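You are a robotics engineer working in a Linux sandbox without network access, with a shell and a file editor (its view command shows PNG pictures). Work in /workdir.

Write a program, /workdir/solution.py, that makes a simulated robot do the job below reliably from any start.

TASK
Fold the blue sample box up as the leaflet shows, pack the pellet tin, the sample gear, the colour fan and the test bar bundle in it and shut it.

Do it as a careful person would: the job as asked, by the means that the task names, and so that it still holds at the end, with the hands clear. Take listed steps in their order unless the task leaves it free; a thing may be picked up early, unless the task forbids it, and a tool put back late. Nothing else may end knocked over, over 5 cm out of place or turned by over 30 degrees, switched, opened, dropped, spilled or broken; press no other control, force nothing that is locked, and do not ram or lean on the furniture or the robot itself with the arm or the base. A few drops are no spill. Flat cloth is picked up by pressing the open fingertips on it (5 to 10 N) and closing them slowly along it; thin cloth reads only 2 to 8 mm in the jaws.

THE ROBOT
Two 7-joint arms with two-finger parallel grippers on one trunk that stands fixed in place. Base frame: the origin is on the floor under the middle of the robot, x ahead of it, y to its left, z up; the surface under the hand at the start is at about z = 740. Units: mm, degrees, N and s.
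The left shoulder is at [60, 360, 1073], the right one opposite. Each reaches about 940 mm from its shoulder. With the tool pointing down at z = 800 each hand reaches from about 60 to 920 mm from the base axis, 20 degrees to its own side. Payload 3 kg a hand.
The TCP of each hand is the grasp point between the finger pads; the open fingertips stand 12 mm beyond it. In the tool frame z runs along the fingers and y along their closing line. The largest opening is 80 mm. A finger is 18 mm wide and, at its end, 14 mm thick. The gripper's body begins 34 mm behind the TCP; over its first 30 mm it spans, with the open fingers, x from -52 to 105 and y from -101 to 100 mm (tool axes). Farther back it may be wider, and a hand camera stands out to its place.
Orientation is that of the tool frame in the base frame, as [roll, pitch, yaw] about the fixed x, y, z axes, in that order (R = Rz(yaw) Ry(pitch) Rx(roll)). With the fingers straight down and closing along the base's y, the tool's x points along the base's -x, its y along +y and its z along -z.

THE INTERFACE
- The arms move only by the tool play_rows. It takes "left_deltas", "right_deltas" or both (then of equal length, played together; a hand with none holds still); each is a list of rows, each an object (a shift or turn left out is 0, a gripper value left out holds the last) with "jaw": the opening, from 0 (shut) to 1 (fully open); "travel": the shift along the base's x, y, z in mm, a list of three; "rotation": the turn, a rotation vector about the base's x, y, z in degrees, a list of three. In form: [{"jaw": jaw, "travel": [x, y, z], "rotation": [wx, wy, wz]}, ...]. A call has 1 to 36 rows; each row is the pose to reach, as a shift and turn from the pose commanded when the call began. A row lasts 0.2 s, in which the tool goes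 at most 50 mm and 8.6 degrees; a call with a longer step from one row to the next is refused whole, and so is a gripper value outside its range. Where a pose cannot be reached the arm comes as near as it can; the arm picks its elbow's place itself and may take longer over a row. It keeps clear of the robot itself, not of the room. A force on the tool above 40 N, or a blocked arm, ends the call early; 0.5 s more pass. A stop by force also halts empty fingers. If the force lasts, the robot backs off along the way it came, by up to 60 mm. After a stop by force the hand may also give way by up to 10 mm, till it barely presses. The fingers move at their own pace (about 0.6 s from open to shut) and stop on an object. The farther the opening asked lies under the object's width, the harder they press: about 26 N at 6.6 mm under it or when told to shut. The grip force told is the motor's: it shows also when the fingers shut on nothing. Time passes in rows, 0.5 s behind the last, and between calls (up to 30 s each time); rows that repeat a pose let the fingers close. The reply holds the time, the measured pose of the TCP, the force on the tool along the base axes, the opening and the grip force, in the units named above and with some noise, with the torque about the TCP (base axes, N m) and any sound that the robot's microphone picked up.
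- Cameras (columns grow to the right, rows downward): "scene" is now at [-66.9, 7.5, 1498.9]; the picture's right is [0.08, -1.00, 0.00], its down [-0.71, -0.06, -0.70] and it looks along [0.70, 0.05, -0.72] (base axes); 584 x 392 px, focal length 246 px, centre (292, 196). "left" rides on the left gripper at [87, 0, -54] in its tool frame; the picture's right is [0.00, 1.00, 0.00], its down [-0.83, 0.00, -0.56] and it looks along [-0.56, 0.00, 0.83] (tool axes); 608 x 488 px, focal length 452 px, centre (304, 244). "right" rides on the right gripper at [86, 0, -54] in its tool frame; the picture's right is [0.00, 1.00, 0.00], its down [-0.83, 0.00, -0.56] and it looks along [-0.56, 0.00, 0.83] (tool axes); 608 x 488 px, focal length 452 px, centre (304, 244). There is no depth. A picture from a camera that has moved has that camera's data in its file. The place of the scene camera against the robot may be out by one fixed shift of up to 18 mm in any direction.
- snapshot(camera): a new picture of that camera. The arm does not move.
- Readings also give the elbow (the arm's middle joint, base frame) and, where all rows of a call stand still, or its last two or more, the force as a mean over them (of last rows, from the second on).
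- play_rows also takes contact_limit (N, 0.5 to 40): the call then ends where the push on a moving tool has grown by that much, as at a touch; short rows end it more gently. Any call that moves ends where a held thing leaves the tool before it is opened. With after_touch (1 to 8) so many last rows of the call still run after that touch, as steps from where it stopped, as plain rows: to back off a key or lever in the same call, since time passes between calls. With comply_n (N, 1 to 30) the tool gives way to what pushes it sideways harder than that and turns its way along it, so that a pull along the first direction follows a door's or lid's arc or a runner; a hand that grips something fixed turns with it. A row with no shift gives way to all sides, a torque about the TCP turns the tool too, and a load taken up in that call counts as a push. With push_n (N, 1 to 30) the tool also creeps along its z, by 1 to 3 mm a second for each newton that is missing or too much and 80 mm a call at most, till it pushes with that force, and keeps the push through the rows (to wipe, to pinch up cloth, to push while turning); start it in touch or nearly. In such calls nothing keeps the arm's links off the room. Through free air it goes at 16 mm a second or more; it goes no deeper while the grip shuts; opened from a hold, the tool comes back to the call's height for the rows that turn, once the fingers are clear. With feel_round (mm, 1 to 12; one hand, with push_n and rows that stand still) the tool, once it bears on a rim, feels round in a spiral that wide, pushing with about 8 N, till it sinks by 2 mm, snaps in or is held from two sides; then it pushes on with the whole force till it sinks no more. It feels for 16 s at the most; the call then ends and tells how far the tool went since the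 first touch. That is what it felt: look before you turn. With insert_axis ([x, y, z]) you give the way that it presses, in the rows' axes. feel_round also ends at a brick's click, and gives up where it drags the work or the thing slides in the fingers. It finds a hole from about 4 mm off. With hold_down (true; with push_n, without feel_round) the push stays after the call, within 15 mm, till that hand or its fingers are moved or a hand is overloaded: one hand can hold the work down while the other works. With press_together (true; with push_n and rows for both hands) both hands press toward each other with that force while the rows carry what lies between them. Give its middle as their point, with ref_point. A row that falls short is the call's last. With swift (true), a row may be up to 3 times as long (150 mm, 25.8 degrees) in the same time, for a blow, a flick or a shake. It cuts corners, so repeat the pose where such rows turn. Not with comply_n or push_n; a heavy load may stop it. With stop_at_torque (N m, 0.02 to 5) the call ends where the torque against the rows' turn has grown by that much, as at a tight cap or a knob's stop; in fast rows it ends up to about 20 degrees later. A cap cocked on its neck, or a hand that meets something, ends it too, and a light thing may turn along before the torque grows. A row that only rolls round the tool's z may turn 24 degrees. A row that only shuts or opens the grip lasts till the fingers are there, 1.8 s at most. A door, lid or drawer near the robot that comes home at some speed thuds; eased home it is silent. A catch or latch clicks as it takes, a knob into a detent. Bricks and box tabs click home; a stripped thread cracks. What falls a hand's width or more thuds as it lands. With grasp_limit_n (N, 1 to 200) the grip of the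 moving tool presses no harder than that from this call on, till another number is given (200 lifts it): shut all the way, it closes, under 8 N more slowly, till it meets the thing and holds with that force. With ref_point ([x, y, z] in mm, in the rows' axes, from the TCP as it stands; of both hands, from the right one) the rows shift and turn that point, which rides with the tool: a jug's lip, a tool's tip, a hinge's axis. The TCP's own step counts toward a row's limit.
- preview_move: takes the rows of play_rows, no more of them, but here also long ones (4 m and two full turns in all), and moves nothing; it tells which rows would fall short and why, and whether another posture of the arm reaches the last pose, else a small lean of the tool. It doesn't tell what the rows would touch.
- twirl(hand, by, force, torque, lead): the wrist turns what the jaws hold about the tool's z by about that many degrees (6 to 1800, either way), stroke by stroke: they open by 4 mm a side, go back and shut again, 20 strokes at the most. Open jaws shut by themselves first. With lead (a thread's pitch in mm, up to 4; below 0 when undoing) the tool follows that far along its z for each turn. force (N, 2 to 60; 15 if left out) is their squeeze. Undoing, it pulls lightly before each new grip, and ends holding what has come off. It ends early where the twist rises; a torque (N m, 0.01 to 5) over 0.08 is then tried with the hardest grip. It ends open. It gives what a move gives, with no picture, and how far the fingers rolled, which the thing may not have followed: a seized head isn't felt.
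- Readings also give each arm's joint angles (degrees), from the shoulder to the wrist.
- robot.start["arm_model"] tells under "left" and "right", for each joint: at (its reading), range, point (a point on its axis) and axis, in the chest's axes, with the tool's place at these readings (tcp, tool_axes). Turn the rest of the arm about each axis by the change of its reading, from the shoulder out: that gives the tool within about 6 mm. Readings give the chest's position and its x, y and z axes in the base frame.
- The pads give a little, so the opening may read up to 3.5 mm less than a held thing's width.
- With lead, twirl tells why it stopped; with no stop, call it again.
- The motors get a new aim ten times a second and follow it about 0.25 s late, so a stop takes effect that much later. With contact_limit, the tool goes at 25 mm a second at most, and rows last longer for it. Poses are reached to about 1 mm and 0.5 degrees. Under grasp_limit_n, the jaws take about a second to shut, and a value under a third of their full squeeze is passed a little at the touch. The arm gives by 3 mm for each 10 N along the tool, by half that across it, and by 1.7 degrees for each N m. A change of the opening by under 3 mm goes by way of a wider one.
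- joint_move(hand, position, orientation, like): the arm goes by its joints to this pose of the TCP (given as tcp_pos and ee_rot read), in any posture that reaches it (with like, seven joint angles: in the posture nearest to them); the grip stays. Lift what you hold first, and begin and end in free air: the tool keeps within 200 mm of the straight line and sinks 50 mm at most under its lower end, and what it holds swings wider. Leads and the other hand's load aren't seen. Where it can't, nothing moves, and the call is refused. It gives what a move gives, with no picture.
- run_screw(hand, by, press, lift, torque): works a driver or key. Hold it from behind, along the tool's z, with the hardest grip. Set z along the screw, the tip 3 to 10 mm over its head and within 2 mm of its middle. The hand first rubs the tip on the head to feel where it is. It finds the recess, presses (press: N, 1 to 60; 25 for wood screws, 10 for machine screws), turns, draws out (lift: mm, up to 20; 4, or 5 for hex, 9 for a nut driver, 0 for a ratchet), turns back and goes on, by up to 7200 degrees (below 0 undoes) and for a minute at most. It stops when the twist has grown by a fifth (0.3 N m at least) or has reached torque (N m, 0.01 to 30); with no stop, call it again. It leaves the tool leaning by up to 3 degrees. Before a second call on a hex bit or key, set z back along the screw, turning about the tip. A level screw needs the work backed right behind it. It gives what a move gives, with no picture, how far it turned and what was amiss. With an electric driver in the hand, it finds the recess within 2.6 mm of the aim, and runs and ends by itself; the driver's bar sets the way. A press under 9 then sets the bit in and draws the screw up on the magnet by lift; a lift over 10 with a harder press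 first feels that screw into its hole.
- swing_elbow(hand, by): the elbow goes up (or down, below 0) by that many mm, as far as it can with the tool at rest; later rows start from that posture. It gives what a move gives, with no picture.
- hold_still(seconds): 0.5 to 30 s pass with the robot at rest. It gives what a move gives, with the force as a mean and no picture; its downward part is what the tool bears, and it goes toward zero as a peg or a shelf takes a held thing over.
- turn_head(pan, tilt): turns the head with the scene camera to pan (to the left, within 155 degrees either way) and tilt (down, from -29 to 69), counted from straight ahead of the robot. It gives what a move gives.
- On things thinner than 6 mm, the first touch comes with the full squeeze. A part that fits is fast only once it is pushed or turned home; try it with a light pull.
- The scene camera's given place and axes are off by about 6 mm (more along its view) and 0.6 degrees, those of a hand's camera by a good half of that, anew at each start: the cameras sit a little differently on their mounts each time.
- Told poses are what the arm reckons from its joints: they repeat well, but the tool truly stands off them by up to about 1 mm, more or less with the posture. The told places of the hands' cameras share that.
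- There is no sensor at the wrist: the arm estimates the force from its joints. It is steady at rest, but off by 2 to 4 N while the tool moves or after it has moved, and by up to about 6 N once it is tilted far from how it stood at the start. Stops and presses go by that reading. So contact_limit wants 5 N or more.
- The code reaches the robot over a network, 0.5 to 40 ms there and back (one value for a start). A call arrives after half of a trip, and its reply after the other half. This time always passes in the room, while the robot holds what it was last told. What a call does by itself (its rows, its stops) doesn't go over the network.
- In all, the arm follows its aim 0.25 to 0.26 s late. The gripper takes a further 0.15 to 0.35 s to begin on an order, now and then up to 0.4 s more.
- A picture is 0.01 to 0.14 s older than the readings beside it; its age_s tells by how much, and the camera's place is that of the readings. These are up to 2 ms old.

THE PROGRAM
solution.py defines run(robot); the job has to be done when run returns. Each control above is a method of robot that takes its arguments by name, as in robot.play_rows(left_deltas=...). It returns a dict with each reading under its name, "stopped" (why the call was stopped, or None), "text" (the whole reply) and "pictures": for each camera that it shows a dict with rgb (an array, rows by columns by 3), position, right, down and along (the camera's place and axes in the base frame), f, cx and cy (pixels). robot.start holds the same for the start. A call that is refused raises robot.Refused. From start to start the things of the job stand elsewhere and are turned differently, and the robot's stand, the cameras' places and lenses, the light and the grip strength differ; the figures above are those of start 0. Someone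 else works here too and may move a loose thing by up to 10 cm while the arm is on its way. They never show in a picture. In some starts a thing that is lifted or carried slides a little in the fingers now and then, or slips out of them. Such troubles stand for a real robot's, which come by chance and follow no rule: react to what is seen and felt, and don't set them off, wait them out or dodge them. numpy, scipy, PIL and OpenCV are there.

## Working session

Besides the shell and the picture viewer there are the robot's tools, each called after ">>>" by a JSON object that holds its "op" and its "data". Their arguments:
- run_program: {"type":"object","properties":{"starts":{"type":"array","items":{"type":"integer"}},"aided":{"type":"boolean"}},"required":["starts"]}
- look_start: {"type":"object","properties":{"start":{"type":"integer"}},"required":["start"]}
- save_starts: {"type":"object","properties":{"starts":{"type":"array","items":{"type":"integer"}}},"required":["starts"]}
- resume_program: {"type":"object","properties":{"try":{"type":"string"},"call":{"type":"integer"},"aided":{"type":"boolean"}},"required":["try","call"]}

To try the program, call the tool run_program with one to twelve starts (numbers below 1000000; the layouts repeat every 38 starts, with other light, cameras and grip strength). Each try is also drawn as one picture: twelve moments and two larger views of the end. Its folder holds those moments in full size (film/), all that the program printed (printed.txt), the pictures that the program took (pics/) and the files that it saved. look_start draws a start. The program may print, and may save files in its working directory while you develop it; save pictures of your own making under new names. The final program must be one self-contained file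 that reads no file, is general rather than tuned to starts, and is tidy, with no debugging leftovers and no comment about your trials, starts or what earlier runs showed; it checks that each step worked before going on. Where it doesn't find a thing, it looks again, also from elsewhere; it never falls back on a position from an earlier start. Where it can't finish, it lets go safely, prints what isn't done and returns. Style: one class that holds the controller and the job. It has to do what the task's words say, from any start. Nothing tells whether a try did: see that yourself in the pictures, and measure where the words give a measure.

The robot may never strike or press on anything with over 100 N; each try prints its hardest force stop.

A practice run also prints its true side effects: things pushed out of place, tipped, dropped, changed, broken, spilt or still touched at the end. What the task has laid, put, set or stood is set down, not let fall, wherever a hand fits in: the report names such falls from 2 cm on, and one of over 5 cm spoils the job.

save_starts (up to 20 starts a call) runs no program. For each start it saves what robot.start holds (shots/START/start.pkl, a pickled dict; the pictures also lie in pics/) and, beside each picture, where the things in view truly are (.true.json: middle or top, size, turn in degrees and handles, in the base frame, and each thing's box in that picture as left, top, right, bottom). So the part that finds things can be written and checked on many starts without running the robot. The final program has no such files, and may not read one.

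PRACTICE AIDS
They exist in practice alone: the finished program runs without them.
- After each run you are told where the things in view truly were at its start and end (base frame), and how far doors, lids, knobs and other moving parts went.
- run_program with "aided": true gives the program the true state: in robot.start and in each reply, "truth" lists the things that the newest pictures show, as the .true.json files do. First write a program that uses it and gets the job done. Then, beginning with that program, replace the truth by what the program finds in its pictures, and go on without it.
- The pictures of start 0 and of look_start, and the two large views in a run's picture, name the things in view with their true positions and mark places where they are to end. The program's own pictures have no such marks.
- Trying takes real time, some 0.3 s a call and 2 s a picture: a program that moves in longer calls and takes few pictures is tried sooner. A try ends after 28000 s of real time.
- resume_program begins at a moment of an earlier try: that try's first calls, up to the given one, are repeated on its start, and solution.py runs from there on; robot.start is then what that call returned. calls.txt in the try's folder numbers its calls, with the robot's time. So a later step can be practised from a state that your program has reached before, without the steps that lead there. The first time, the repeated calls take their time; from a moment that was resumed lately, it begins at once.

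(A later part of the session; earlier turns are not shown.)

```bash
cd /workdir && cp final.py solution.py && sed -n 1,420p solution.py
```

```text
"""Folds the blue sample box, packs the four samples in it and shuts it.

Places are given in the box's frame: u runs across the blank, away from the robot, v along it toward
the lid, z up from the table. A hand's place is that of the middle between its fingertips.
The steps are written for a lid that lies to the robot's left; for one that lies to its right, all readings,
pictures and moves are mirrored, and each hand plays the other's part.
"""
import re
from contextlib import suppress
from functools import partial
from itertools import product, starmap

import cv2
import numpy as np
from scipy.optimize import least_squares
from scipy.spatial.transform import Rotation

HANDS = ("left", "right")
CAMERAS = ("left", "right", "scene")
SIDE = {"left": 1, "right": -1}
OPPOSITE = {"left": "right", "right": "left", "scene": "scene"}
SHOULDER = {"left": np.array([60.0, 360.0]), "right": np.array([60.0, -360.0])}
TABLE = 740.0
TIP = 12.0
UP = np.array([0.0, 0.0, 1.0])
# The least and the greatest level distance of a wrist from its shoulder.
NEAREST, FARTHEST = 320.0, 770.0
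# Where each hand looks at the box from, and a posture there that leaves the arms room beside each other.
HOME = {"left": np.array([0, 290, 230]), "right": np.array([0, -150, 230])}
POSTURE = {"left": [-15, -6, 22, 138, 3, 46, -82], "right": [-8, 6, 32, 126, -4, 49, -66]}
# The hand behind its fingers as boxes: bounds along the tool's x, its y, and back from the fingertips.
BODY = [(-20, 20, -102, 102, 45, 76), (-32, 32, -102, 102, 76, 112), (-50, 50, -50, 50, 112, 300),
        (-52, -20, -18, 18, 50, 100), (68, 105, -22, 22, 48, 95), (20, 90, -15, 15, 80, 115)]

# Outlines: (distance from the crease, one end, other end).
SIDE_WALL = [(0, -83.3, 83.3), (51, -83.3, 83.3)]
FAR_EAR = [(0, 94.5, 140.5), (38.7, 94.5, 140.5), (59, 94.5, 130.8)]
NEAR_EAR = [(distance, -high, -low) for distance, low, high in FAR_EAR]
WING = [(0, 144, 295.3), (15, 149.3, 289.4), (29, 165.2, 283.8), (43.1, 191.4, 278.2)]
# Panel: parent, outward direction in the flat blank, the crease's distance from the floor's middle, outline.
PANELS = {
    "floor": (None, (0, 1), -86.5, [(0, -91.5, 91.5), (173, -91.5, 91.5)]),
    "far side": ("floor", (1, 0), 91.5, SIDE_WALL),
    "near side": ("floor", (-1, 0), 91.5, SIDE_WALL),
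    "far front ear": ("far side", (0, -1), 83.3, FAR_EAR),
    "far back ear": ("far side", (0, 1), 83.3, FAR_EAR),
    "near front ear": ("near side", (0, -1), 83.3, NEAR_EAR),
    "near back ear": ("near side", (0, 1), 83.3, NEAR_EAR),
    "front wall": ("floor", (0, -1), 86.5, [(0, -91.5, 91.5), (50.9, -91.5, 91.5)]),
    "wall top": ("front wall", (0, -1), 137.4, [(0, -88.5, 88.5), (6.8, -88.5, 88.5)]),
    "inner wall": ("wall top", (0, -1), 144.2, [(0, -88.5, 88.5), (48.6, -86, 86)]),
    "back wall": ("floor", (0, 1), 86.5, [(0, -91.5, 91.5), (51.2, -91.5, 91.5)]),
    "lid": ("back wall", (0, 1), 137.7, [(0, -87, 87), (163, -87, 87)]),
    "far wing": ("lid", (1, 0), 87, WING),
    "near wing": ("lid", (-1, 0), 87, WING),
    "flap": ("lid", (0, 1), 300.7, [(0, -82.8, 82.8), (43.7, -70.7, 70.7)]),
}
ROLLED = ("front wall", "wall top", "inner wall")
LOCKED = (90, 82, 97)
# The least angle at which each crease has to rest for the later steps to work.
ENOUGH = {"far side": 86, "near side": 86, "far front ear": 70, "near front ear": 70, "far back ear": 70,
          "near back ear": 70, "front wall": 80, "far wing": 89, "near wing": 89, "flap": 48, "back wall": 27}
# Sample: length, width where it is gripped, height at which its colour shows.
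ITEMS = {"pellet tin": (46, 48, 18), "sample gear": (46, 46, 16),
         "colour fan": (70, 34, 15), "test bar bundle": (75, 12, 8)}
BERTHS = {"pellet tin": (-38, 30), "sample gear": (-38, -27), "colour fan": (31, -28), "test bar bundle": (31, 24)}
# Ways to come down on a sample: lean toward the shoulder, lean about the closing line, height over the usual.
APPROACHES = [(0, 0, 0), (0, 0, 6), (8, 0, 0), (16, 0, 0), (24, 0, 0), (8, 16, 0), (12, 24, 0), (12, 34, 0),
              (-8, 0, 0), (-16, 0, 0)]
# The leaflet's lean, its dark drawings as ellipses on its face, and points on its face and stand.
SLOPE = 35.0
DRAWINGS = [(-101, 54, 34, 34), (100, 59, 41, 30), (-155, 153, 40, 22), (150, 226, 42, 14)]
LEAFLET = np.array([(8 + 0.7 * z, y, z) for z in range(0, 266, 22) for y in range(-210, 211, 15)]
                   + [(x, y, z) for z in range(0, 266, 22) for y in (-210, 210) for x in range(200, int(0.7 * z), -20)])


def cos(angle):
    return np.cos(np.radians(angle))


def sin(angle):
    return np.sin(np.radians(angle))


def turn(x=0.0, y=0.0, z=0.0):
    return Rotation.from_rotvec([x, y, z], degrees=True).as_matrix()


def stance(yaw=0.0, lean_u=0.0, lean_v=0.0):
    """Axes of a hand that points down. At yaw 0 its camera faces the robot's side; a lean tips its top that way."""
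    return turn(-lean_v, lean_u) @ turn(z=yaw) @ np.diag([-1.0, 1.0, -1.0])


def foremost(axes, direction, gap=0.0):
    """The offset from the middle between the fingertips to their part that lies foremost along direction."""
    along = np.array(direction, float) @ axes[:, :2]
    return axes[:, :2] @ (np.sign(along) * (np.abs(along) > 0.2) * [8.7, 14 + gap / 2])


def sag(axes, gap=0.0):
    """How far the fingertips' lowest corner lies under the middle between them."""
    return np.abs(axes[2, :2]) @ [8.7, 14 + gap / 2]


def lifted(tips, height):
    return np.maximum(tips, [-np.inf, -np.inf, height])


def placed(points, pose):
    """Base coordinates of points on a thing that lies on the table at pose (x, y, yaw)."""
    return np.asarray(points, float) @ turn(z=pose[2]).T + [pose[0], pose[1], TABLE]


def within(points, pose):
    return (np.asarray(points, float) - [pose[0], pose[1], TABLE]) @ turn(z=pose[2])


def shape(angles):
    """Corners of both faces of each panel, for these crease angles."""
    frames, faces = {None: (np.eye(3), 1.5 * UP)}, {}
    for name, (parent, out, crease, outline) in PANELS.items():
        out, along = np.array([*out, 0.0]), np.abs([out[1], out[0], 0.0])
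        axes, shift = frames[parent]
        fold = turn(angles[name] * out[1], -angles[name] * out[0])
        axes, shift = frames[name] = axes @ fold, shift + crease * axes @ (out - fold @ out)
        ring = np.array([(d, a) for d, a, _ in outline] + [(d, b) for d, _, b in outline[::-1]])
        middle = ((ring + [crease, 0]) @ [out, along]) @ axes.T + shift
        faces[name] = np.array([middle + 1.5 * axes[:, 2], middle - 1.5 * axes[:, 2]])
    return faces


def sample(image, pixels):
    """The image's values at an array (rows, columns, 2) of pixel places; zero outside it."""
    pixels = pixels.astype(np.float32)
    return cv2.remap(image, pixels[..., 0], pixels[..., 1], cv2.INTER_LINEAR)


class BoxPacker:
    """The controller and the job. A step that doesn't go as planned raises RuntimeError."""

    def __init__(self, robot):
        self.robot, self.reading = robot, robot.start
        self.lid_side = 1
        self.aim = {hand: self.measured(hand) for hand in HANDS}
        self.gap = dict.fromkeys(HANDS, 80.0)
        self.carrier = self.origin = None
        self.finished, self.clicks = True, 0
        self.white = {camera: np.ones(3) for camera in CAMERAS}
        self.mounts = {camera: np.zeros(6) for camera in CAMERAS}
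        self.pose = np.array([600.0, 0.0, 0.0])
        self.angles = dict.fromkeys(PANELS, 0.0)
        self.crease = -86.5
        self.table = self.leaflet = self.workplace = None
        self.items, self.misses = {}, []

    # Moving

    def real(self, name):
        """The hand or camera that plays this part."""
        return name if self.lid_side > 0 else OPPOSITE[name]

    def mirror(self, vector, turning=False):
        """Converts a place or a turn from the robot's base frame to the job's, or back."""
        return np.array(vector, float) * ([self.lid_side, 1, self.lid_side] if turning else [1, self.lid_side, 1])

    def read(self, hand, quantity):
        return self.reading[f"{self.real(hand)}_{quantity}"]

    def measured(self, hand):
        angles = self.mirror(self.read(hand, "ee_rot"), turning=True)
        return self.mirror(self.read(hand, "tcp_pos")), Rotation.from_euler("xyz", angles, degrees=True).as_matrix()

    def tip(self, hand, aimed=False):
        place, axes = self.aim[hand] if aimed else self.measured(hand)
        return within(place + TIP * axes[:, 2], self.pose)

    def excess(self, hand, tip, axes):
        """The shift by which the wrist would lie too far from its shoulder, or too near it."""
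        outward = (tip - 220 * axes[:, 2] - within([*SHOULDER[hand], TABLE], self.pose)) * [1, 1, 0]
        distance = np.linalg.norm(outward)
        return outward * (1 - np.clip(distance, NEAREST, FARTHEST) / distance)

    def overreach(self, hand, tip, axes):
        return np.linalg.norm(self.excess(hand, tip, axes))

    def delta(self, hand, place, axes, gap):
        swing = Rotation.from_matrix(axes @ self.aim[hand][1].T).as_rotvec(degrees=True)
        return {"travel": self.mirror(place - self.aim[hand][0]).tolist(),
                "rotation": self.mirror(swing, turning=True).tolist(), "jaw": float(np.clip(gap / 80, 0, 1))}

    def play(self, rows, **options):
        """Plays rows of (TCP, axes, gap), given in the base frame."""
        while any(rows.values()):
            deltas = {self.real(hand) + "_deltas": [self.delta(hand, *row) for row in rows[hand][:36]] for hand in rows}
            self.reading = self.robot.play_rows(**deltas, **options)
            self.clicks += self.reading["text"].count("click")
            stop = self.reading["stopped"] or ("out of reach" if "out of reach" in self.reading["text"] else "")
            done = int(re.search(r"row (\d+)|$", stop).group(1) or 1) if stop else 36
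            for hand in rows:
                *self.aim[hand], self.gap[hand] = rows[hand][:done][-1]
            if stop:
                self.aim = {hand: self.measured(hand) for hand in HANDS}
                if self.carrier or "left the tool" not in stop:
                    raise RuntimeError(stop)
            rows = {hand: rows[hand][done - bool(stop):] for hand in rows}

    def move(self, ways, speed=200.0, dwell=0, **options):
        """Moves each hand through its waypoints (tip, stance, gap); what a waypoint leaves out stays as it is."""
        rows = {hand: [(*self.aim[hand], self.gap[hand])] for hand in ways}
        for waypoints in zip(*ways.values()):
            legs, count = {}, 1
            for hand, waypoint in zip(ways, waypoints):
                place, axes, gap = rows[hand][-1]
                tip, new_axes, new_gap = (*waypoint, None, None)[:3]
                new_axes = axes if new_axes is None else turn(z=self.pose[2]) @ new_axes
                shift = placed(tip, self.pose) - TIP * new_axes[:, 2] - place
                swing = Rotation.from_matrix(new_axes @ axes.T).as_rotvec(degrees=True)
                legs[hand] = shift, swing, 0 if new_gap is None else new_gap - gap
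                count = max(count, np.ceil(np.linalg.norm(shift) * 5 / speed), np.ceil(np.linalg.norm(swing) / 7.5))
            for hand, (shift, swing, opening) in legs.items():
                place, axes, gap = rows[hand][-1]
                rows[hand] += [(place + part * shift, turn(*part * swing) @ axes, gap + part * opening)
                               for part in np.arange(1, count + 1) / count]
        self.play({hand: way[1:] + way[-1:] * dwell for hand, way in rows.items()}, **options)

    def go(self, hand, *waypoints, **options):
        self.move({hand: waypoints}, **options)

    def wait(self, seconds):
        self.reading = self.robot.hold_still(seconds=seconds)

    def ease(self, hands):
        """Slowly takes the load off those of the hands that press on something."""
        self.move({hand: [(self.tip(hand),)] for hand in hands
                   if np.linalg.norm(self.tip(hand) - self.tip(hand, True)) > 3}, speed=25)

    def hop(self, targets, height=80.0):
        """Takes hands to their targets by way of this height. Each turns where it is farther from the other."""
        self.ease(targets)
        ways = {}
        for hand, (tip, axes, gap) in targets.items():
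            here, there = lifted([self.tip(hand, True), tip], height)
            if len(targets) == 1:
                ways[hand] = [(here,), (there, axes, gap), (tip,)]
            elif here[2] >= there[2]:
                ways[hand] = [(here,), ([there[0], here[1], min(here[2], 280)], axes, gap), (there,), (tip,)]
            else:
                ways[hand] = [(here,), ([here[0], *there[1:]],), (there, axes, gap), (tip,)]
        self.move(ways, dwell=1)
        self.aim.update({hand: self.measured(hand) for hand in targets})

    def home(self):
        """Takes both hands to where they overlook the box."""
        top = max(corners[..., 2].max() for corners in shape(self.angles).values())
        self.hop({hand: (HOME[hand] - 1.5 * self.excess(hand, HOME[hand], stance()), stance(-90 * SIDE[hand]), 80)
                  for hand in HANDS}, np.clip(top + 30, 110, 225))
        for hand in HANDS:
            if abs(self.read(hand, "joint angles")[2] - POSTURE[hand][2]) > 14:
                with suppress(self.robot.Refused):
                    self.reading = self.robot.joint_move(hand=self.real(hand), position=self.read(hand, "tcp_pos"),
                                                         orientation=self.read(hand, "ee_rot"), like=POSTURE[hand])
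                    self.aim[hand] = self.measured(hand)

    def stand_by(self, *hands):
        """Raises hands to their own sides, out of the head camera's view of the table."""
        self.ease(hands)
        self.move({hand: [(lifted(self.tip(hand, True), 240),),
                          (within([390, 360 * SIDE[hand], TABLE + 478], self.pose), stance(-self.pose[2]), 80)]
                   for hand in hands}, dwell=1)

    def give(self, hand, force):
        """How far beyond a contact the yielding arm has to aim to press with this force."""
        outward = np.r_[self.aim[hand][0][:2] - SHOULDER[hand], 0] @ turn(z=self.pose[2])
        soft = 0.6 * outward / np.linalg.norm(outward) + 0.8 * UP
        return 0.28 * np.array(force, float) + 0.3 * soft * (soft @ force)

    def hold(self, hand, spot, axes, gap, force, other=None):
        """Presses the card down at spot with one hand, while the other, if given, goes to its waypoint."""
        spot = np.array(spot, float) + UP * sag(axes, gap)
        self.hop({each: (spot + 5 * UP, axes, gap) if each == hand else other
                  for each in (HANDS if other else [hand])}, max(85, spot[2] + 30))
        unloaded, first = self.read(hand, "force")[2], -0.7 * force[2]
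        self.go(hand, (spot - UP,), (spot - self.give(hand, first * UP),), speed=15, dwell=2)
        sunk, pressed = spot[2] - self.tip(hand)[2], self.read(hand, "force")[2] - unloaded
        if not -2.5 < sunk < 4.2:
            raise RuntimeError("the card isn't where the holding hand came down")
        self.go(hand, (spot - sunk * UP + self.give(hand, force) / max(1, pressed / (first + 1)),), speed=15)

    def feel_table(self, hand, level):
        """Touches what lies under the fingertips, known to be this high; gives their reading for the table top."""
        self.go(hand, ([*self.tip(hand, True)[:2], level + sag(self.aim[hand][1]) - 2.6],), speed=6, dwell=1)
        return self.tip(hand)[2] - level

    def feel_edge(self, hand, waypoint, inward):
        """Moves a finger against a card edge that it should meet at the waypoint; gives how much farther in it is."""
        self.aim[hand] = self.measured(hand)
        for depth in (2.5, 5, 7.5, 10):
            self.go(hand, (waypoint[0] + depth * inward, *waypoint[1:]), speed=12)
            if (self.tip(hand, True) - self.tip(hand)) @ inward > 1.7:
                return (self.tip(hand) - waypoint[0]) @ inward
        raise RuntimeError("the finger didn't meet the card's edge")

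    # Seeing the box

    def develop(self, camera, picture):
        """A picture, brightened if dark, with its colours balanced on the grey table and the blue card marked."""
        rgb = cv2.GaussianBlur(picture["rgb"][:, ::self.lid_side].astype(np.float32), (0, 0), 0.6) + 1
        rgb *= np.clip(110 / np.percentile(rgb[..., 1], 75), 1, 2.5)
        grey = rgb[(rgb.min(2) > 0.68 * rgb.max(2)) & (rgb.min(2) > 70) & (rgb.max(2) < 250)]
        if len(grey) > 0.1 * rgb[..., 0].size:
            self.white[camera] = np.median(grey / grey.mean(1, keepdims=True), axis=0)
        rgb /= self.white[camera]
        red, green, blue = cv2.split(cv2.GaussianBlur(rgb, (0, 0), 0.7))
        card = np.clip(((blue - red) / (blue + red + 12) - 0.08) / 0.14, 0, 1)
        card *= np.clip(((green - red) / (np.abs(blue - red) + 1) - 0.15) / 0.1, 0, 1)
        axes = self.mirror([picture["right"], picture["down"], picture["along"]]).T * [self.lid_side, 1, 1]
        return dict(picture, camera=camera, rgb=rgb, card=card, pale=rgb[..., 0] - 0.5 * rgb[..., 2], axes=axes,
                    position=self.mirror(picture["position"]), cx=self.lid_side * picture["cx"] % rgb.shape[1])

    def project(self, view, points):
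        mount = self.mounts[view["camera"]]
        seen = ((points - view["position"]) @ view["axes"] - mount[:3]) @ turn(*mount[3:])
        return seen[..., :2] / np.maximum(seen[..., 2:], 20) * view["f"] + [view["cx"] - 0.5, view["cy"] - 0.5]

    def silhouette(self, view, faces):
        mask = np.zeros(view["card"].shape, np.uint8)
        for corners in faces.values():
            pixels = self.project(view, placed(corners, self.pose)).reshape(-1, 2)
            cv2.fillConvexPoly(mask, cv2.convexHull(np.int32(16 * pixels)), 1, cv2.LINE_8, 4)
        return mask

    def rim(self, view, reach):
        """Pairs points on the box's expected outline with the nearest card edge in the picture.

        Gives for each its weights on the corners, its normal and the edge's offset, and the share found.
        """
        faces = shape(self.angles)
        corners = placed(np.concatenate([f.reshape(-1, 3) for f in faces.values()]), self.pose)
        pixels, unit = self.project(view, corners), np.eye(len(corners))
        weights, normals, first = [], [], 0
        for count in (f.shape[1] for f in faces.values()):
            middle = pixels[first:first + count].mean(0)
            for ends in first + np.c_[np.arange(count), np.roll(np.arange(count), -1)]:
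                run = pixels[ends[1]] - pixels[ends[0]]
                length = np.linalg.norm(run) + 1e-6
                normal = np.array([run[1], -run[0]]) / length
                normal *= np.sign(normal @ (pixels[ends[0]] - middle))
                ends = ends + count * ((pixels[ends + count] - pixels[ends]).sum(0) @ normal > 0)
                parts = np.linspace(0, 1, 2 + min(int(length / 7), 24))[1:-1, None]
                weights.append((1 - parts) * unit[ends[0]] + parts * unit[ends[1]])
                normals.append(np.tile(normal, (len(parts), 1)))
            first += 2 * count
        weights, normals = np.concatenate(weights), np.concatenate(normals)
        points, steps = weights @ pixels, np.arange(-reach - 3, reach + 3.1, 0.25)
        lines = points[:, None] + steps[:, None] * normals[:, None]
        free = ~sample(self.silhouette(view, faces), lines[:, steps > 1.6]).any(1)
        free &= ((lines > 1) & (lines < np.array(view["card"].shape[::-1]) - 2)).all((1, 2))
        if view["camera"] in HANDS:
            free &= (points[:, 1] < 0.74 * len(view["card"])) | (np.abs(points[:, 0] - view["cx"]) < 0.27 * view["f"])
        pale, card = sample(view["pale"], lines), sample(view["card"], lines)
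        rise = cv2.GaussianBlur(pale[:, 16:-8] - pale[:, 8:-16], (9, 1), 2)
        rise *= (np.maximum(card[:, :-24], card[:, 6:-18]) > 0.3) & (card[:, 24:] < 0.3) & (pale[:, 24:] > 24)
        best = rise.argmax(1)
        found = free & (rise.max(1) > 12) & (best > 0) & (best < rise.shape[1] - 1)
        offsets = (points * normals).sum(1) + steps[12 + best]
        return weights[found], normals[found], offsets[found], (found.sum() + 5) / (free.sum() + 8)

    def fit(self, views, creases=(), calibrate=False, reaches=(16, 8, 4, 3)):
        """Refines the box's pose, these crease angles and, if asked, the cameras' mounts on the card's outline.

        Gives the share of the outline that each hand's picture bears out.
        """
        cameras = CAMERAS if calibrate else ()
        doubt = np.ravel([np.repeat([6.0, 0.5] if camera == "scene" else [2.5, 0.3], 3) for camera in cameras])
        expected = np.array([self.angles[name] for name in creases])

        def misfit(values, rims):
            self.pose, angles, mounts = np.split(values, [3, 3 + len(creases)])
            self.angles.update(zip(creases, angles))
            self.mounts.update(zip(cameras, mounts.reshape(-1, 6)))
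            corners = placed(np.concatenate([f.reshape(-1, 3) for f in shape(self.angles).values()]), self.pose)
            off = np.concatenate([(weights @ self.project(view, corners) * normals).sum(1) - offsets
                                  for view, (weights, normals, offsets, _) in zip(views, rims)])
            return np.r_[np.sign(off) * np.sqrt(np.log1p((off / slack) ** 2)), (angles - expected) / 8, mounts / doubt]

        for reach in reaches:
            slack = reach / 4
            rims = [self.rim(view, reach / 2 if view["camera"] == "scene" else reach) for view in views]
            start = np.concatenate([self.pose, [self.angles[n] for n in creases], *[self.mounts[c] for c in cameras]])
            misfit(least_squares(misfit, start, args=(rims,), method="lm", ftol=1e-4).x, rims)
        return np.array([self.rim(view, 2.5)[3] for view in views if view["camera"] in HANDS])

    def scan(self, views, creases, choices):
        """Of these choices for the creases' angles, takes the one that covers the blue in the pictures best."""
        def cover(choice):
            faces = shape({**self.angles, **dict(zip(creases, np.atleast_1d(choice)))})
            return sum((view["card"][self.silhouette(view, faces) > 0] - 0.5).sum() for view in views)

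        now = [self.angles[name] for name in creases]
        best = max(choices, key=lambda choice: cover(choice) - np.abs(np.subtract(choice, now)).max())
        self.angles.update(zip(creases, np.atleast_1d(best)))

    def search(self, views, points, weights, pose, span, swing):
        """The pose within span and swing at which points of positive weight fall on blue and the others don't."""
        step = span / 16
        while step > 1:
            steps = np.arange(-span, span + 0.1, step)
            shifts, best = np.array(list(product(steps, steps, [0]))), []
            for yaw in pose[2] + np.arange(-swing, swing + 0.1, step / 4):
                spots = placed(points, (*pose[:2], yaw)) + shifts[:, None]
                scores = sum(sample(view["card"], self.project(view, spots)) @ weights for view in views)
                best.append((scores.max(), *(pose[:2] + shifts[scores.argmax(), :2]), yaw))
            pose, span, swing, step = np.array(max(best)[1:]), step, step / 4, step / 3
        return pose

    def search_box(self, view, span, swing):
        points = np.array(list(product(range(-180, 181, 18), range(-230, 390, 18), [3])))
        inside = sample(self.silhouette(view, shape(self.angles)), self.project(view, placed([points], self.pose)))
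        self.pose = self.search([view], points, inside[0] - 0.4, self.pose, span, swing)
```

```bash
cd /workdir && sed -n 420,800p solution.py
```

```text
    def find_leaflet(self, views):
        """Finds the leaflet by its four dark drawings."""
        across, up = np.array(list(product(range(-200, 201, 12), range(18, 250, 12)))).T
        drawn = np.any([np.hypot((across - a) / wide, (up - b) / high) < 1 for a, b, wide, high in DRAWINGS], axis=0)
        points = self.mirror(np.c_[up * sin(SLOPE), across, up * cos(SLOPE)])
        pose = self.search(views[-1:], points, drawn - 0.2, self.mirror([self.table[0, 0] + 450, 50, 0]), 300, 25)
        self.leaflet = self.search(views, points, drawn - 0.4, pose, 20, 0.5)
        return sample(views[-1]["card"], self.project(views[-1], placed([points[drawn]], self.leaflet))).mean() > 0.45

    def find_table(self, view):
        """Finds the light table top's bounds at its dark rim."""
        def edge(start, direction):
            way = np.arange(0, 1100, 3.0)[:, None] * direction + start
            band = way[:, None] + np.arange(-90, 91, 10)[:, None] * np.cross(direction, UP)
            red = np.median(sample(view["rgb"][..., 0], self.project(view, band)), axis=1)
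            dark = np.argmax(red[15:] < 0.6 * red[:-15])
            return way[15 + dark]

        front = edge(np.array([self.pose[0] + 100, self.pose[1] - 300, TABLE]), np.array([-1, 0, 0]))[0]
        right, left = (edge(np.array([front + 150, self.pose[1] + away, TABLE]), np.array([0, np.sign(away), 0]))[1]
                       for away in (-240, 340))
        self.table = np.array([[front, right], [front + 700, left]])

    def detect(self, view, name, middle, span):
        """The pose of a sample that lies on the table within span of middle, or None."""
        length, width, level = ITEMS[name]
        level += 3 * (np.abs(within([*middle[:2], TABLE], self.pose)) < 85).all()
        step = 1.0 if span < 200 else 2.0
        steps = np.arange(-span, span, step)
        ground = np.stack(np.meshgrid(middle[0] + steps, middle[1] + steps, [TABLE + level]), -1)[:, :, 0]
        leaflet = cv2.convexHull(np.int32(self.project(view, placed(LEAFLET, self.leaflet))))
        top = sample(cv2.fillConvexPoly(view["rgb"].copy(), leaflet, 0), self.project(view, ground))
        top *= ((ground[..., :2] > self.table[0] - 25) & (ground[..., :2] < self.table[1] + 25)).all(2)[..., None]

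        def disc(outer, inner=0.0):
            radius = step * np.hypot(*np.mgrid[-int(outer / step):int(outer / step) + 1,
                                               -int(outer / step):int(outer / step) + 1])
            return np.uint8((radius <= outer) & (radius >= inner))

        if name == "sample gear":
            light = cv2.GaussianBlur(top.min(2), (0, 0), 1.5 / step)
            ring, brightest = cv2.erode(light, disc(17, 9), borderValue=0), cv2.dilate(top.max(2), disc(17, 9))
            hole = (ring - light) / (ring + 20) * (ring > 0.55 * brightest)
            return np.array([*ground.reshape(-1, 3)[hole.argmax(), :2], 0]) if hole.max() > 0.15 else None
        red, green, blue = cv2.split(cv2.GaussianBlur(top, (0, 0), 1.2 / step) + 5)
        warm, yellowish = green < 0.85 * red - 12, green - blue > 0.16 * (red - blue)
        mask = {"colour fan": (red < 0.92 * green - 10) & (blue < 0.95 * green - 6),
                "test bar bundle": warm & yellowish, "pellet tin": warm & ~yellowish}[name]
        mask = cv2.morphologyEx(np.uint8(mask), cv2.MORPH_OPEN, disc(3))
        peak = ground.reshape(-1, 3)[cv2.GaussianBlur(np.float32(mask), (0, 0), 0.4 * length / step).argmax()]
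        spots = ground[mask > 0]
        spots = np.float32(spots - peak)[np.linalg.norm(spots - peak, axis=1) < 0.7 * length, :2]
        if len(spots) * step ** 2 < 0.25 * length * width:
            return None
        hull = cv2.convexHull(np.ascontiguousarray(spots))
        (x, y), (long, wide), yaw = cv2.minAreaRect(hull)
        if not 0.8 < max(long, wide) / length < 1.3 or cv2.contourArea(hull) < 0.68 * long * wide:
            return None
        return np.array([peak[0] + x, peak[1] + y, yaw + 90 * (wide > long)])

    # Looking

    def shoot(self, *cameras):
        pictures = [self.robot.snapshot(camera=camera)["pictures"][camera] for camera in map(self.real, cameras)]
        return list(map(self.develop, cameras, pictures))

    def note_items(self, views):
        """Updates the places of the samples that these pictures show; gives their names."""
        seen = set()
        for name in ITEMS:
            around = (self.items[name], 150) if name in self.items else (self.table.mean(0), 700)
            found = [pose for view in views if (pose := self.detect(view, name, *around)) is not None]
            if name in self.items:
                found.sort(key=lambda pose: np.linalg.norm((pose - around[0])[:2]))
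            if found:
                self.items[name] = found[0]
                seen.add(name)
        return seen

    def survey(self):
        """Finds the table, the leaflet, the blank and the samples, and calibrates the cameras on the blank."""
        for (pan, tilt), side in product(((5, 48), (20, 45), (-15, 45)), (1, -1)):
            self.stand_by(*HANDS)
            self.lid_side = side
            self.reading = self.robot.turn_head(pan=pan * side, tilt=tilt)
            self.aim = {hand: self.measured(hand) for hand in HANDS}
            views = self.shoot(*CAMERAS)
            self.mounts = {camera: np.zeros(6) for camera in CAMERAS}
            self.pose = np.array([600 * cos(pan), 600 * sin(pan), 0])
            self.search_box(views[-1], 280, 70)
            if self.fit(views, calibrate=True).min() < 0.6:
                continue
            self.home()
            if self.fit(views + self.shoot(*HANDS), calibrate=True, reaches=(24, 12, 6, 3, 3)).min() < 0.5:
                continue
            self.find_table(views[-1])
            if self.find_leaflet(views):
                break
        else:
            raise RuntimeError("the blank and the leaflet weren't found")
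        foot = placed(LEAFLET, self.leaflet)[:, 0].min()
        self.workplace = np.array([max(min(555, foot - 250), self.table[0, 0] + 115), 10, 3])
        for name in set(ITEMS) - self.note_items(views):
            self.seek(name)

    def seek(self, name):
        """Looks for a sample over the whole table, from one place after another."""
        self.items.pop(name, None)
        self.stand_by(*HANDS)
        for x, y, z in ((390, 360, 478), (330, 220, 380), (330, 520, 380), (620, 480, 380), (620, 220, 380)):
            self.move({hand: [(within([x, y * SIDE[hand], TABLE + z], self.pose),)] for hand in HANDS}, dwell=1)
            if name in self.note_items(self.shoot(*CAMERAS)):
                return self.stand_by(*HANDS)
        raise RuntimeError(f"the {name} wasn't found")

    def guess(self, views, creases):
        """Searches the whole range of these creases' angles."""
        for name in creases:
            if name == "front wall":
                self.scan(views, ROLLED, [LOCKED, *product(range(0, 73, 6), range(0, 101, 10), [0])])
            elif name == "lid":
                self.scan(views, ("back wall", "lid"), product(range(30, 91, 5), range(0, 96, 6)))
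                self.scan(views, ("flap",), range(10, 91, 5))
            else:
                self.scan(views, (name,), range(-30 * name.endswith("ear"), 112, 3))

    def look(self, *changed):
        """Measures the box's pose and creases from above, searching widely for the creases just worked on."""
        try:
            self.home()
        except RuntimeError as trouble:
            self.recover(trouble)
            self.home()
        for again in range(3):
            if again == 2:
                self.stand_by(*HANDS)
            views = self.shoot(*CAMERAS)
            if again:
                self.search_box(views[-1], 150, 35)
            self.guess(views, changed)
            before = self.pose
            self.fit(views, reaches=(24, 12, 6))
            if np.abs(self.pose - before).max() > 4:
                self.guess(views, changed)
            creases = [name for name, angle in self.angles.items()
                       if name in changed or (angle > 3 and name not in ROLLED[1:] and not name.endswith("ear"))]
            shares = self.fit(views, creases, reaches=(10, 5, 3))
            if (shares.mean() if again else shares.min()) > 0.5:
                self.note_items(views)
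                if again == 2:
                    self.home()
                return
        raise RuntimeError("the box doesn't look as expected")

    # Handling the samples

    def spot(self, name):
        return within([*self.items[name][:2], TABLE], self.pose)

    def inside(self, name):
        return name in self.items and self.angles["front wall"] > 70 and (np.abs(self.spot(name)[:2]) < 85).all()

    def packed(self, name):
        return self.inside(name) and np.linalg.norm(self.spot(name)[:2] - BERTHS[name]) < 12

    def obstacles(self, but):
        """Points on the box, the leaflet and the other samples."""
        points = [within(placed(LEAFLET, self.leaflet), self.pose)]
        for corners in (faces.mean(0) for faces in shape(self.angles).values()):
            for low, high in zip(corners, np.roll(corners, 1, axis=0)):
                edge = np.linspace(low, high, 1 + int(np.linalg.norm(high - low) / 12), endpoint=False)
                points.extend(np.linspace(edge, corners.mean(0), 4, endpoint=False))
        for name in self.items.keys() - {but}:
            length, width, _ = ITEMS[name]
            outline = [(length * cos(a) / 1.8, max(width, 20) * sin(a) / 1.8, 19) for a in range(0, 360, 20)]
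            points.append(within(placed(outline, self.items[name]), self.pose))
        points = np.concatenate(points)
        return points[points[:, 2] > 4]

    @staticmethod
    def clearance(points, tip, axes, gap, load=None):
        """The distance of a hand, and of the sample in it, from the nearest of the points."""
        boxes = BODY + [(-9, 9, -gap / 2 - 15, gap / 2 + 15, 0, 22), (-12, 12, -gap / 2 - 24, gap / 2 + 24, 22, 45)]
        if load:
            boxes.append((-ITEMS[load][0] / 2, ITEMS[load][0] / 2, -gap / 2, gap / 2, -14, 15))
        boxes, local = np.array(boxes), ((points - tip) @ axes * [1, 1, -1])[:, None]
        return np.linalg.norm(np.maximum(boxes[:, ::2] - local, local - boxes[:, 1::2]).clip(0), axis=2).min()

    def wrist_yaw(self, hand, yaw):
        """This yaw or the opposite one, whichever suits the hand's wrist."""
        low = -90 - 45 * SIDE[hand] - self.pose[2]
        return low + np.clip((yaw - low) % 180, 2, 178)

    def choose_grasp(self, name, hands, present=None):
        """The hand, tip, stance and gap that take the sample with most room, least lean and fewest misses so far."""
        length, width, _ = ITEMS[name]
        points, gap, lie = self.obstacles(name), width + 22, self.items[name][2] - self.pose[2]
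        holds = [(yaw, 0, 0) for yaw in range(0, 180, 15)]
        if length > 1.5 * width:
            holds = list(product([lie], (0, -18, 18), (0, -24, 24)))
        grasps = []
        for hand, (yaw, askew, offset), (lean, pitch, rise) in product(hands, holds, APPROACHES):
            toward = within([*SHOULDER[hand], TABLE], self.pose) - self.spot(name)
            yaw = self.wrist_yaw(hand, yaw + askew)
            ahead = np.array([cos(yaw), sin(yaw), 0])
            axes = stance(yaw, *(lean * toward / np.linalg.norm(toward) + pitch * ahead * np.sign(ahead @ toward))[:2])
            level = 13 if self.inside(name) else 4.5 + rise + 0.8 * sag(axes, width)
            tip = self.spot(name) + [offset * cos(lie), offset * sin(lie), level]
            room = min(self.clearance(points, tip + back, axes, gap)
                       for back in (0, 50 * UP, 100 * UP, -65 * axes[:, 2], -130 * axes[:, 2]))
            sight = np.linspace(tip + 12 * UP, tip + axes @ [87, 0, -100], 12)
            hidden = np.linalg.norm(points[:, None] - sight[2:], axis=2).min() < 10
            uneven = max(0, abs(axes[2, 1]) * (14 + width) - 6)
            short = max(self.overreach(hand, tip - back * axes[:, 2], axes) for back in (0, 65))
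            failures = sum(1 + 2 * (np.abs(axes - tried).max() < 0.2) for by, place, tried in self.misses
                           if by == hand and np.linalg.norm(place - self.spot(name)) < 12)
            cost = ((abs(lean) + pitch) / 2 + 2.5 * rise + abs(askew) / 1.5 + abs(offset) / 2 + 15 * (uneven + hidden)
                    + short + short ** 2 / 8 + np.linalg.norm(toward) / 30 + 6 * failures
                    + abs(yaw + 30 * SIDE[hand]) / 60 - 12 * np.sqrt(min(room, 20)))
            cost += 0 if present is None else 8 * np.abs(axes - present[1]).max() + np.linalg.norm(tip - present[0]) / 9
            grasps.append((cost, hand, tip, axes, gap))
        return min(grasps, key=lambda grasp: grasp[0])[1:]

    def pick(self, name):
        """Grips the sample; a grasp that fails is noted, so that the next attempt takes another."""
        if name not in self.items:
            self.seek(name)
        place, (hand, tip, axes, gap) = self.spot(name), self.choose_grasp(name, HANDS)
        self.stand_by(OPPOSITE[hand])
        try:
            return hand, self.grip(name, hand, tip, axes, gap)
        except RuntimeError:
            self.misses.append((hand, place, axes))
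            raise

    def grip(self, name, hand, tip, axes, gap):
        """Looks at the sample from close by until it lies where expected, then grips it; gives the stance."""
        still = False
        for attempt, height in enumerate((190, 65, 24) * 3):
            viewpoint = tip - height * axes[:, 2]
            viewpoint -= self.excess(hand, viewpoint, axes) * (height > 100)
            self.hop({hand: (viewpoint, axes, 80 if height > 100 else gap)}, 0 if still else 280)
            found = self.detect(self.shoot(hand)[0], name, self.items[name], 150)
            if found is not None:
                self.items[name], before = found, (tip, axes)
                _, tip, axes, gap = self.choose_grasp(name, [hand], before)
                still = np.linalg.norm(tip - before[0]) < 7 and np.abs(axes - before[1]).max() < 0.2
                if still and attempt > 1:
                    break
            elif height > 100:
                expected, still = self.spot(name), False
                self.seek(name)
                if np.linalg.norm(self.spot(name) - expected) > 12:
                    raise RuntimeError(f"the {name} wasn't where it had been seen")
        self.go(hand, (tip + 20 * UP, axes, gap), speed=100)
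        self.go(hand, (tip,), contact_limit=10)
        self.go(hand, (tip, axes, 0), dwell=2)
        if not -7 < self.read(hand, "gripper_width") - ITEMS[name][1] < 9:
            self.let_go(hand)
            raise RuntimeError(f"the fingers missed the {name}")
        return axes

    def let_go(self, hand):
        self.carrier = None
        tip = self.tip(hand, True)
        self.go(hand, (tip, None, min(80, self.read(hand, "gripper_width") + 11)), dwell=2)
        self.go(hand, (tip + 20 * UP,), (tip + 80 * UP,), speed=100)

    def carry(self, hand, name, axes, goal, goal_axes):
        """Takes the gripped sample to the goal by the lowest free way and sets it down there."""
        points, start, width = self.obstacles(name), self.tip(hand, True), ITEMS[name][1]
        swing = Rotation.from_matrix(goal_axes @ axes.T).as_rotvec(degrees=True)
        routes = [[start, (start + goal) / 2, goal]]
        routes += [[start, (u, max(start[1], 340), 0), (u, v, 0), (u - 60, v - 70, 0), goal]
                   for u, v in product((175, 208, 225), (130, 170))]
        ways = []
        for route in routes:
            way = []
            for leg, (here, there) in enumerate(zip(route, route[1:])):
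                for part in np.linspace(0, 1, 2 + int(np.linalg.norm(np.subtract(there, here)) / 18)):
                    tip = (here + part * np.subtract(there, here)) * [1, 1, 0]
                    turned = turn(*swing * (1 if leg else part)) @ axes
                    height = next((z for z in (22, 32, 48, 62, 76, 92, 115, 140, 170, 200, 240)
                                   if self.clearance(points, tip + z * UP, turned, width, name) > 8), 290)
                    way.append((tip + height * UP, turned))
            ways.append(way)
        way = min(ways, key=lambda w: sum(tip[2] ** 2 + 2000 * self.overreach(hand, tip, a) for tip, a in w))
        heights = [tip[2] for tip, _ in way]
        way = [([*tip[:2], max(heights[max(0, i - 1):i + 3])], turned) for i, (tip, turned) in enumerate(way)]
        self.carrier, self.origin = hand, (name, start, axes)
        self.go(hand, *way, (goal + 8 * UP,), speed=110)
        if self.read(hand, "gripper_width") < 0.6 * width:
            raise RuntimeError(f"the {name} slipped out of the fingers")
        with suppress(RuntimeError):
            self.go(hand, (goal,), contact_limit=10)
        self.let_go(hand)
        self.items[name] = np.r_[placed(goal, self.pose)[:2], np.degrees(np.arctan2(*self.aim[hand][1][1::-1, 0]))]
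        found = self.detect(self.shoot(hand)[0], name, self.items[name], 100)
        if found is None:
            self.seek(name)
        else:
            self.items[name] = found

    def hindrance(self, places):
        """How far samples at these places reach into the room needed to move the blank and to fold it."""
        def depth(pose, low, high):
            spots = within(np.c_[places, np.zeros(len(places))], pose)[:, :2]
            beyond = np.maximum(low - spots, spots - high)
            return 42 - np.linalg.norm(beyond.clip(0), axis=1) - beyond.max(1).clip(None, 0)

        poses = [self.pose] if self.staged() else np.linspace(self.pose, self.workplace, 6)
        return np.max([depth(pose, (-165, -225), (165, 370)) for pose in poses]
                      + [depth(poses[-1], (-30, -280), (70, 455))], axis=0)

    def park(self, name, hand, axes):
        """Sets the gripped sample down on a free part of the table, out of the way and in easy reach."""
        places = np.array(list(product(*(np.arange(low + 55, high - 55, 12) for low, high in self.table.T))))
        others = np.array([pose[:2] for other, pose in self.items.items() if other != name])
        leaflet = placed(LEAFLET[LEAFLET[:, 2] == 0], self.leaflet)[:, :2]
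        distances = np.linalg.norm(places - SHOULDER[hand], axis=1)
        faults = [self.hindrance(places) + 25, distances - FARTHEST + 30, NEAREST + 30 - distances,
                  110 - np.linalg.norm(places[:, None] - others, axis=2).min(1),
                  130 - np.linalg.norm(places[:, None] - leaflet, axis=2).min(1),
                  (90 - np.minimum(places - self.table[0], self.table[1] - places).min(1)) / 4]
        place = places[np.argmin(12 * np.clip(faults, 0, None).sum(0) + np.hypot(*(places - self.items[name][:2]).T))]
        self.carry(hand, name, axes, within([*place, TABLE + self.tip(hand, True)[2] + 0.5], self.pose), axes)

    def in_the_way(self):
        return [name for name, pose in self.items.items()
                if not self.inside(name) and self.hindrance(pose[None, :2])[0] > 0]

    def make_room(self):
        for _ in range(5):
            if not self.in_the_way():
                return
            for name in self.in_the_way():
                self.attempt(lambda: self.park(name, *self.pick(name)))
            self.look()
        raise RuntimeError("the samples couldn't be moved out of the way")

    def pack(self, name):
        hand, axes = self.pick(name)
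        if -axes[2, 2] < cos(4) or np.linalg.norm((self.tip(hand) - self.spot(name))[:2]) > 10:
            self.park(name, hand, axes)
            hand, axes = self.pick(name)
        length, width, _ = ITEMS[name]
        yaw = 0 if length > 1.5 * width else -90 * SIDE[hand]
        self.carry(hand, name, axes, np.array([*BERTHS[name], 13.0]), stance(yaw))

    def repack(self):
        self.pack(next(name for name in ITEMS if not self.inside(name)))

    # Folding

    def staged(self):
        return (np.abs(self.pose - self.workplace) < [12, 20, 3]).all() or max(self.angles.values()) > 15

    def stage(self):
        """Pushes the blank to the workplace, with a fingertip of each hand in a corner of its outline."""
        front, back = within(placed([(0, -160, 0), (0, 310, 0)], self.workplace), self.pose)[:, 0]
        slide = 0.6 * abs(within(placed((0, 0, 0), self.workplace), self.pose)[1])
        sides = {"right": 1 if front + 0.45 * back < slide / 2 else -1}
        sides["left"] = 1 if back + 0.45 * front + sides["right"] * slide < 0 else -1
        corners = {"left": np.array([97.5 * sides["left"], 311, 0]), "right": np.array([99 * sides["right"], -158, 0])}
        poses = np.linspace(self.pose, self.workplace, 6)

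        def way(hand, axes):
            return [(within(placed(corners[hand], pose), self.pose), turn(z=pose[2] - self.pose[2]) @ axes)
                    for pose in poses]

        def strain(hand, axes):
            return max(self.overreach(hand, *waypoint) for waypoint in way(hand, axes))

        leaning = [stance(0, lean) for lean in (0, -8, 8, -16, 16, -24, 24)]
        stances = {hand: min(leaning, key=partial(strain, hand)) for hand in HANDS}
        self.hop({hand: (corners[hand] * [0.5, 0.85, 0] + 11 * UP, stances[hand], 0) for hand in HANDS})
        for hand in HANDS:
            corners[hand][2] = self.feel_table(hand, 3) + 1.2
        beside = {hand: corners[hand] + [4 * sides[hand], 4 * SIDE[hand], 0] for hand in HANDS}
        self.move({hand: [(self.tip(hand) + 6 * UP,), (beside[hand] + 8 * UP,)] for hand in HANDS}, speed=80)
```

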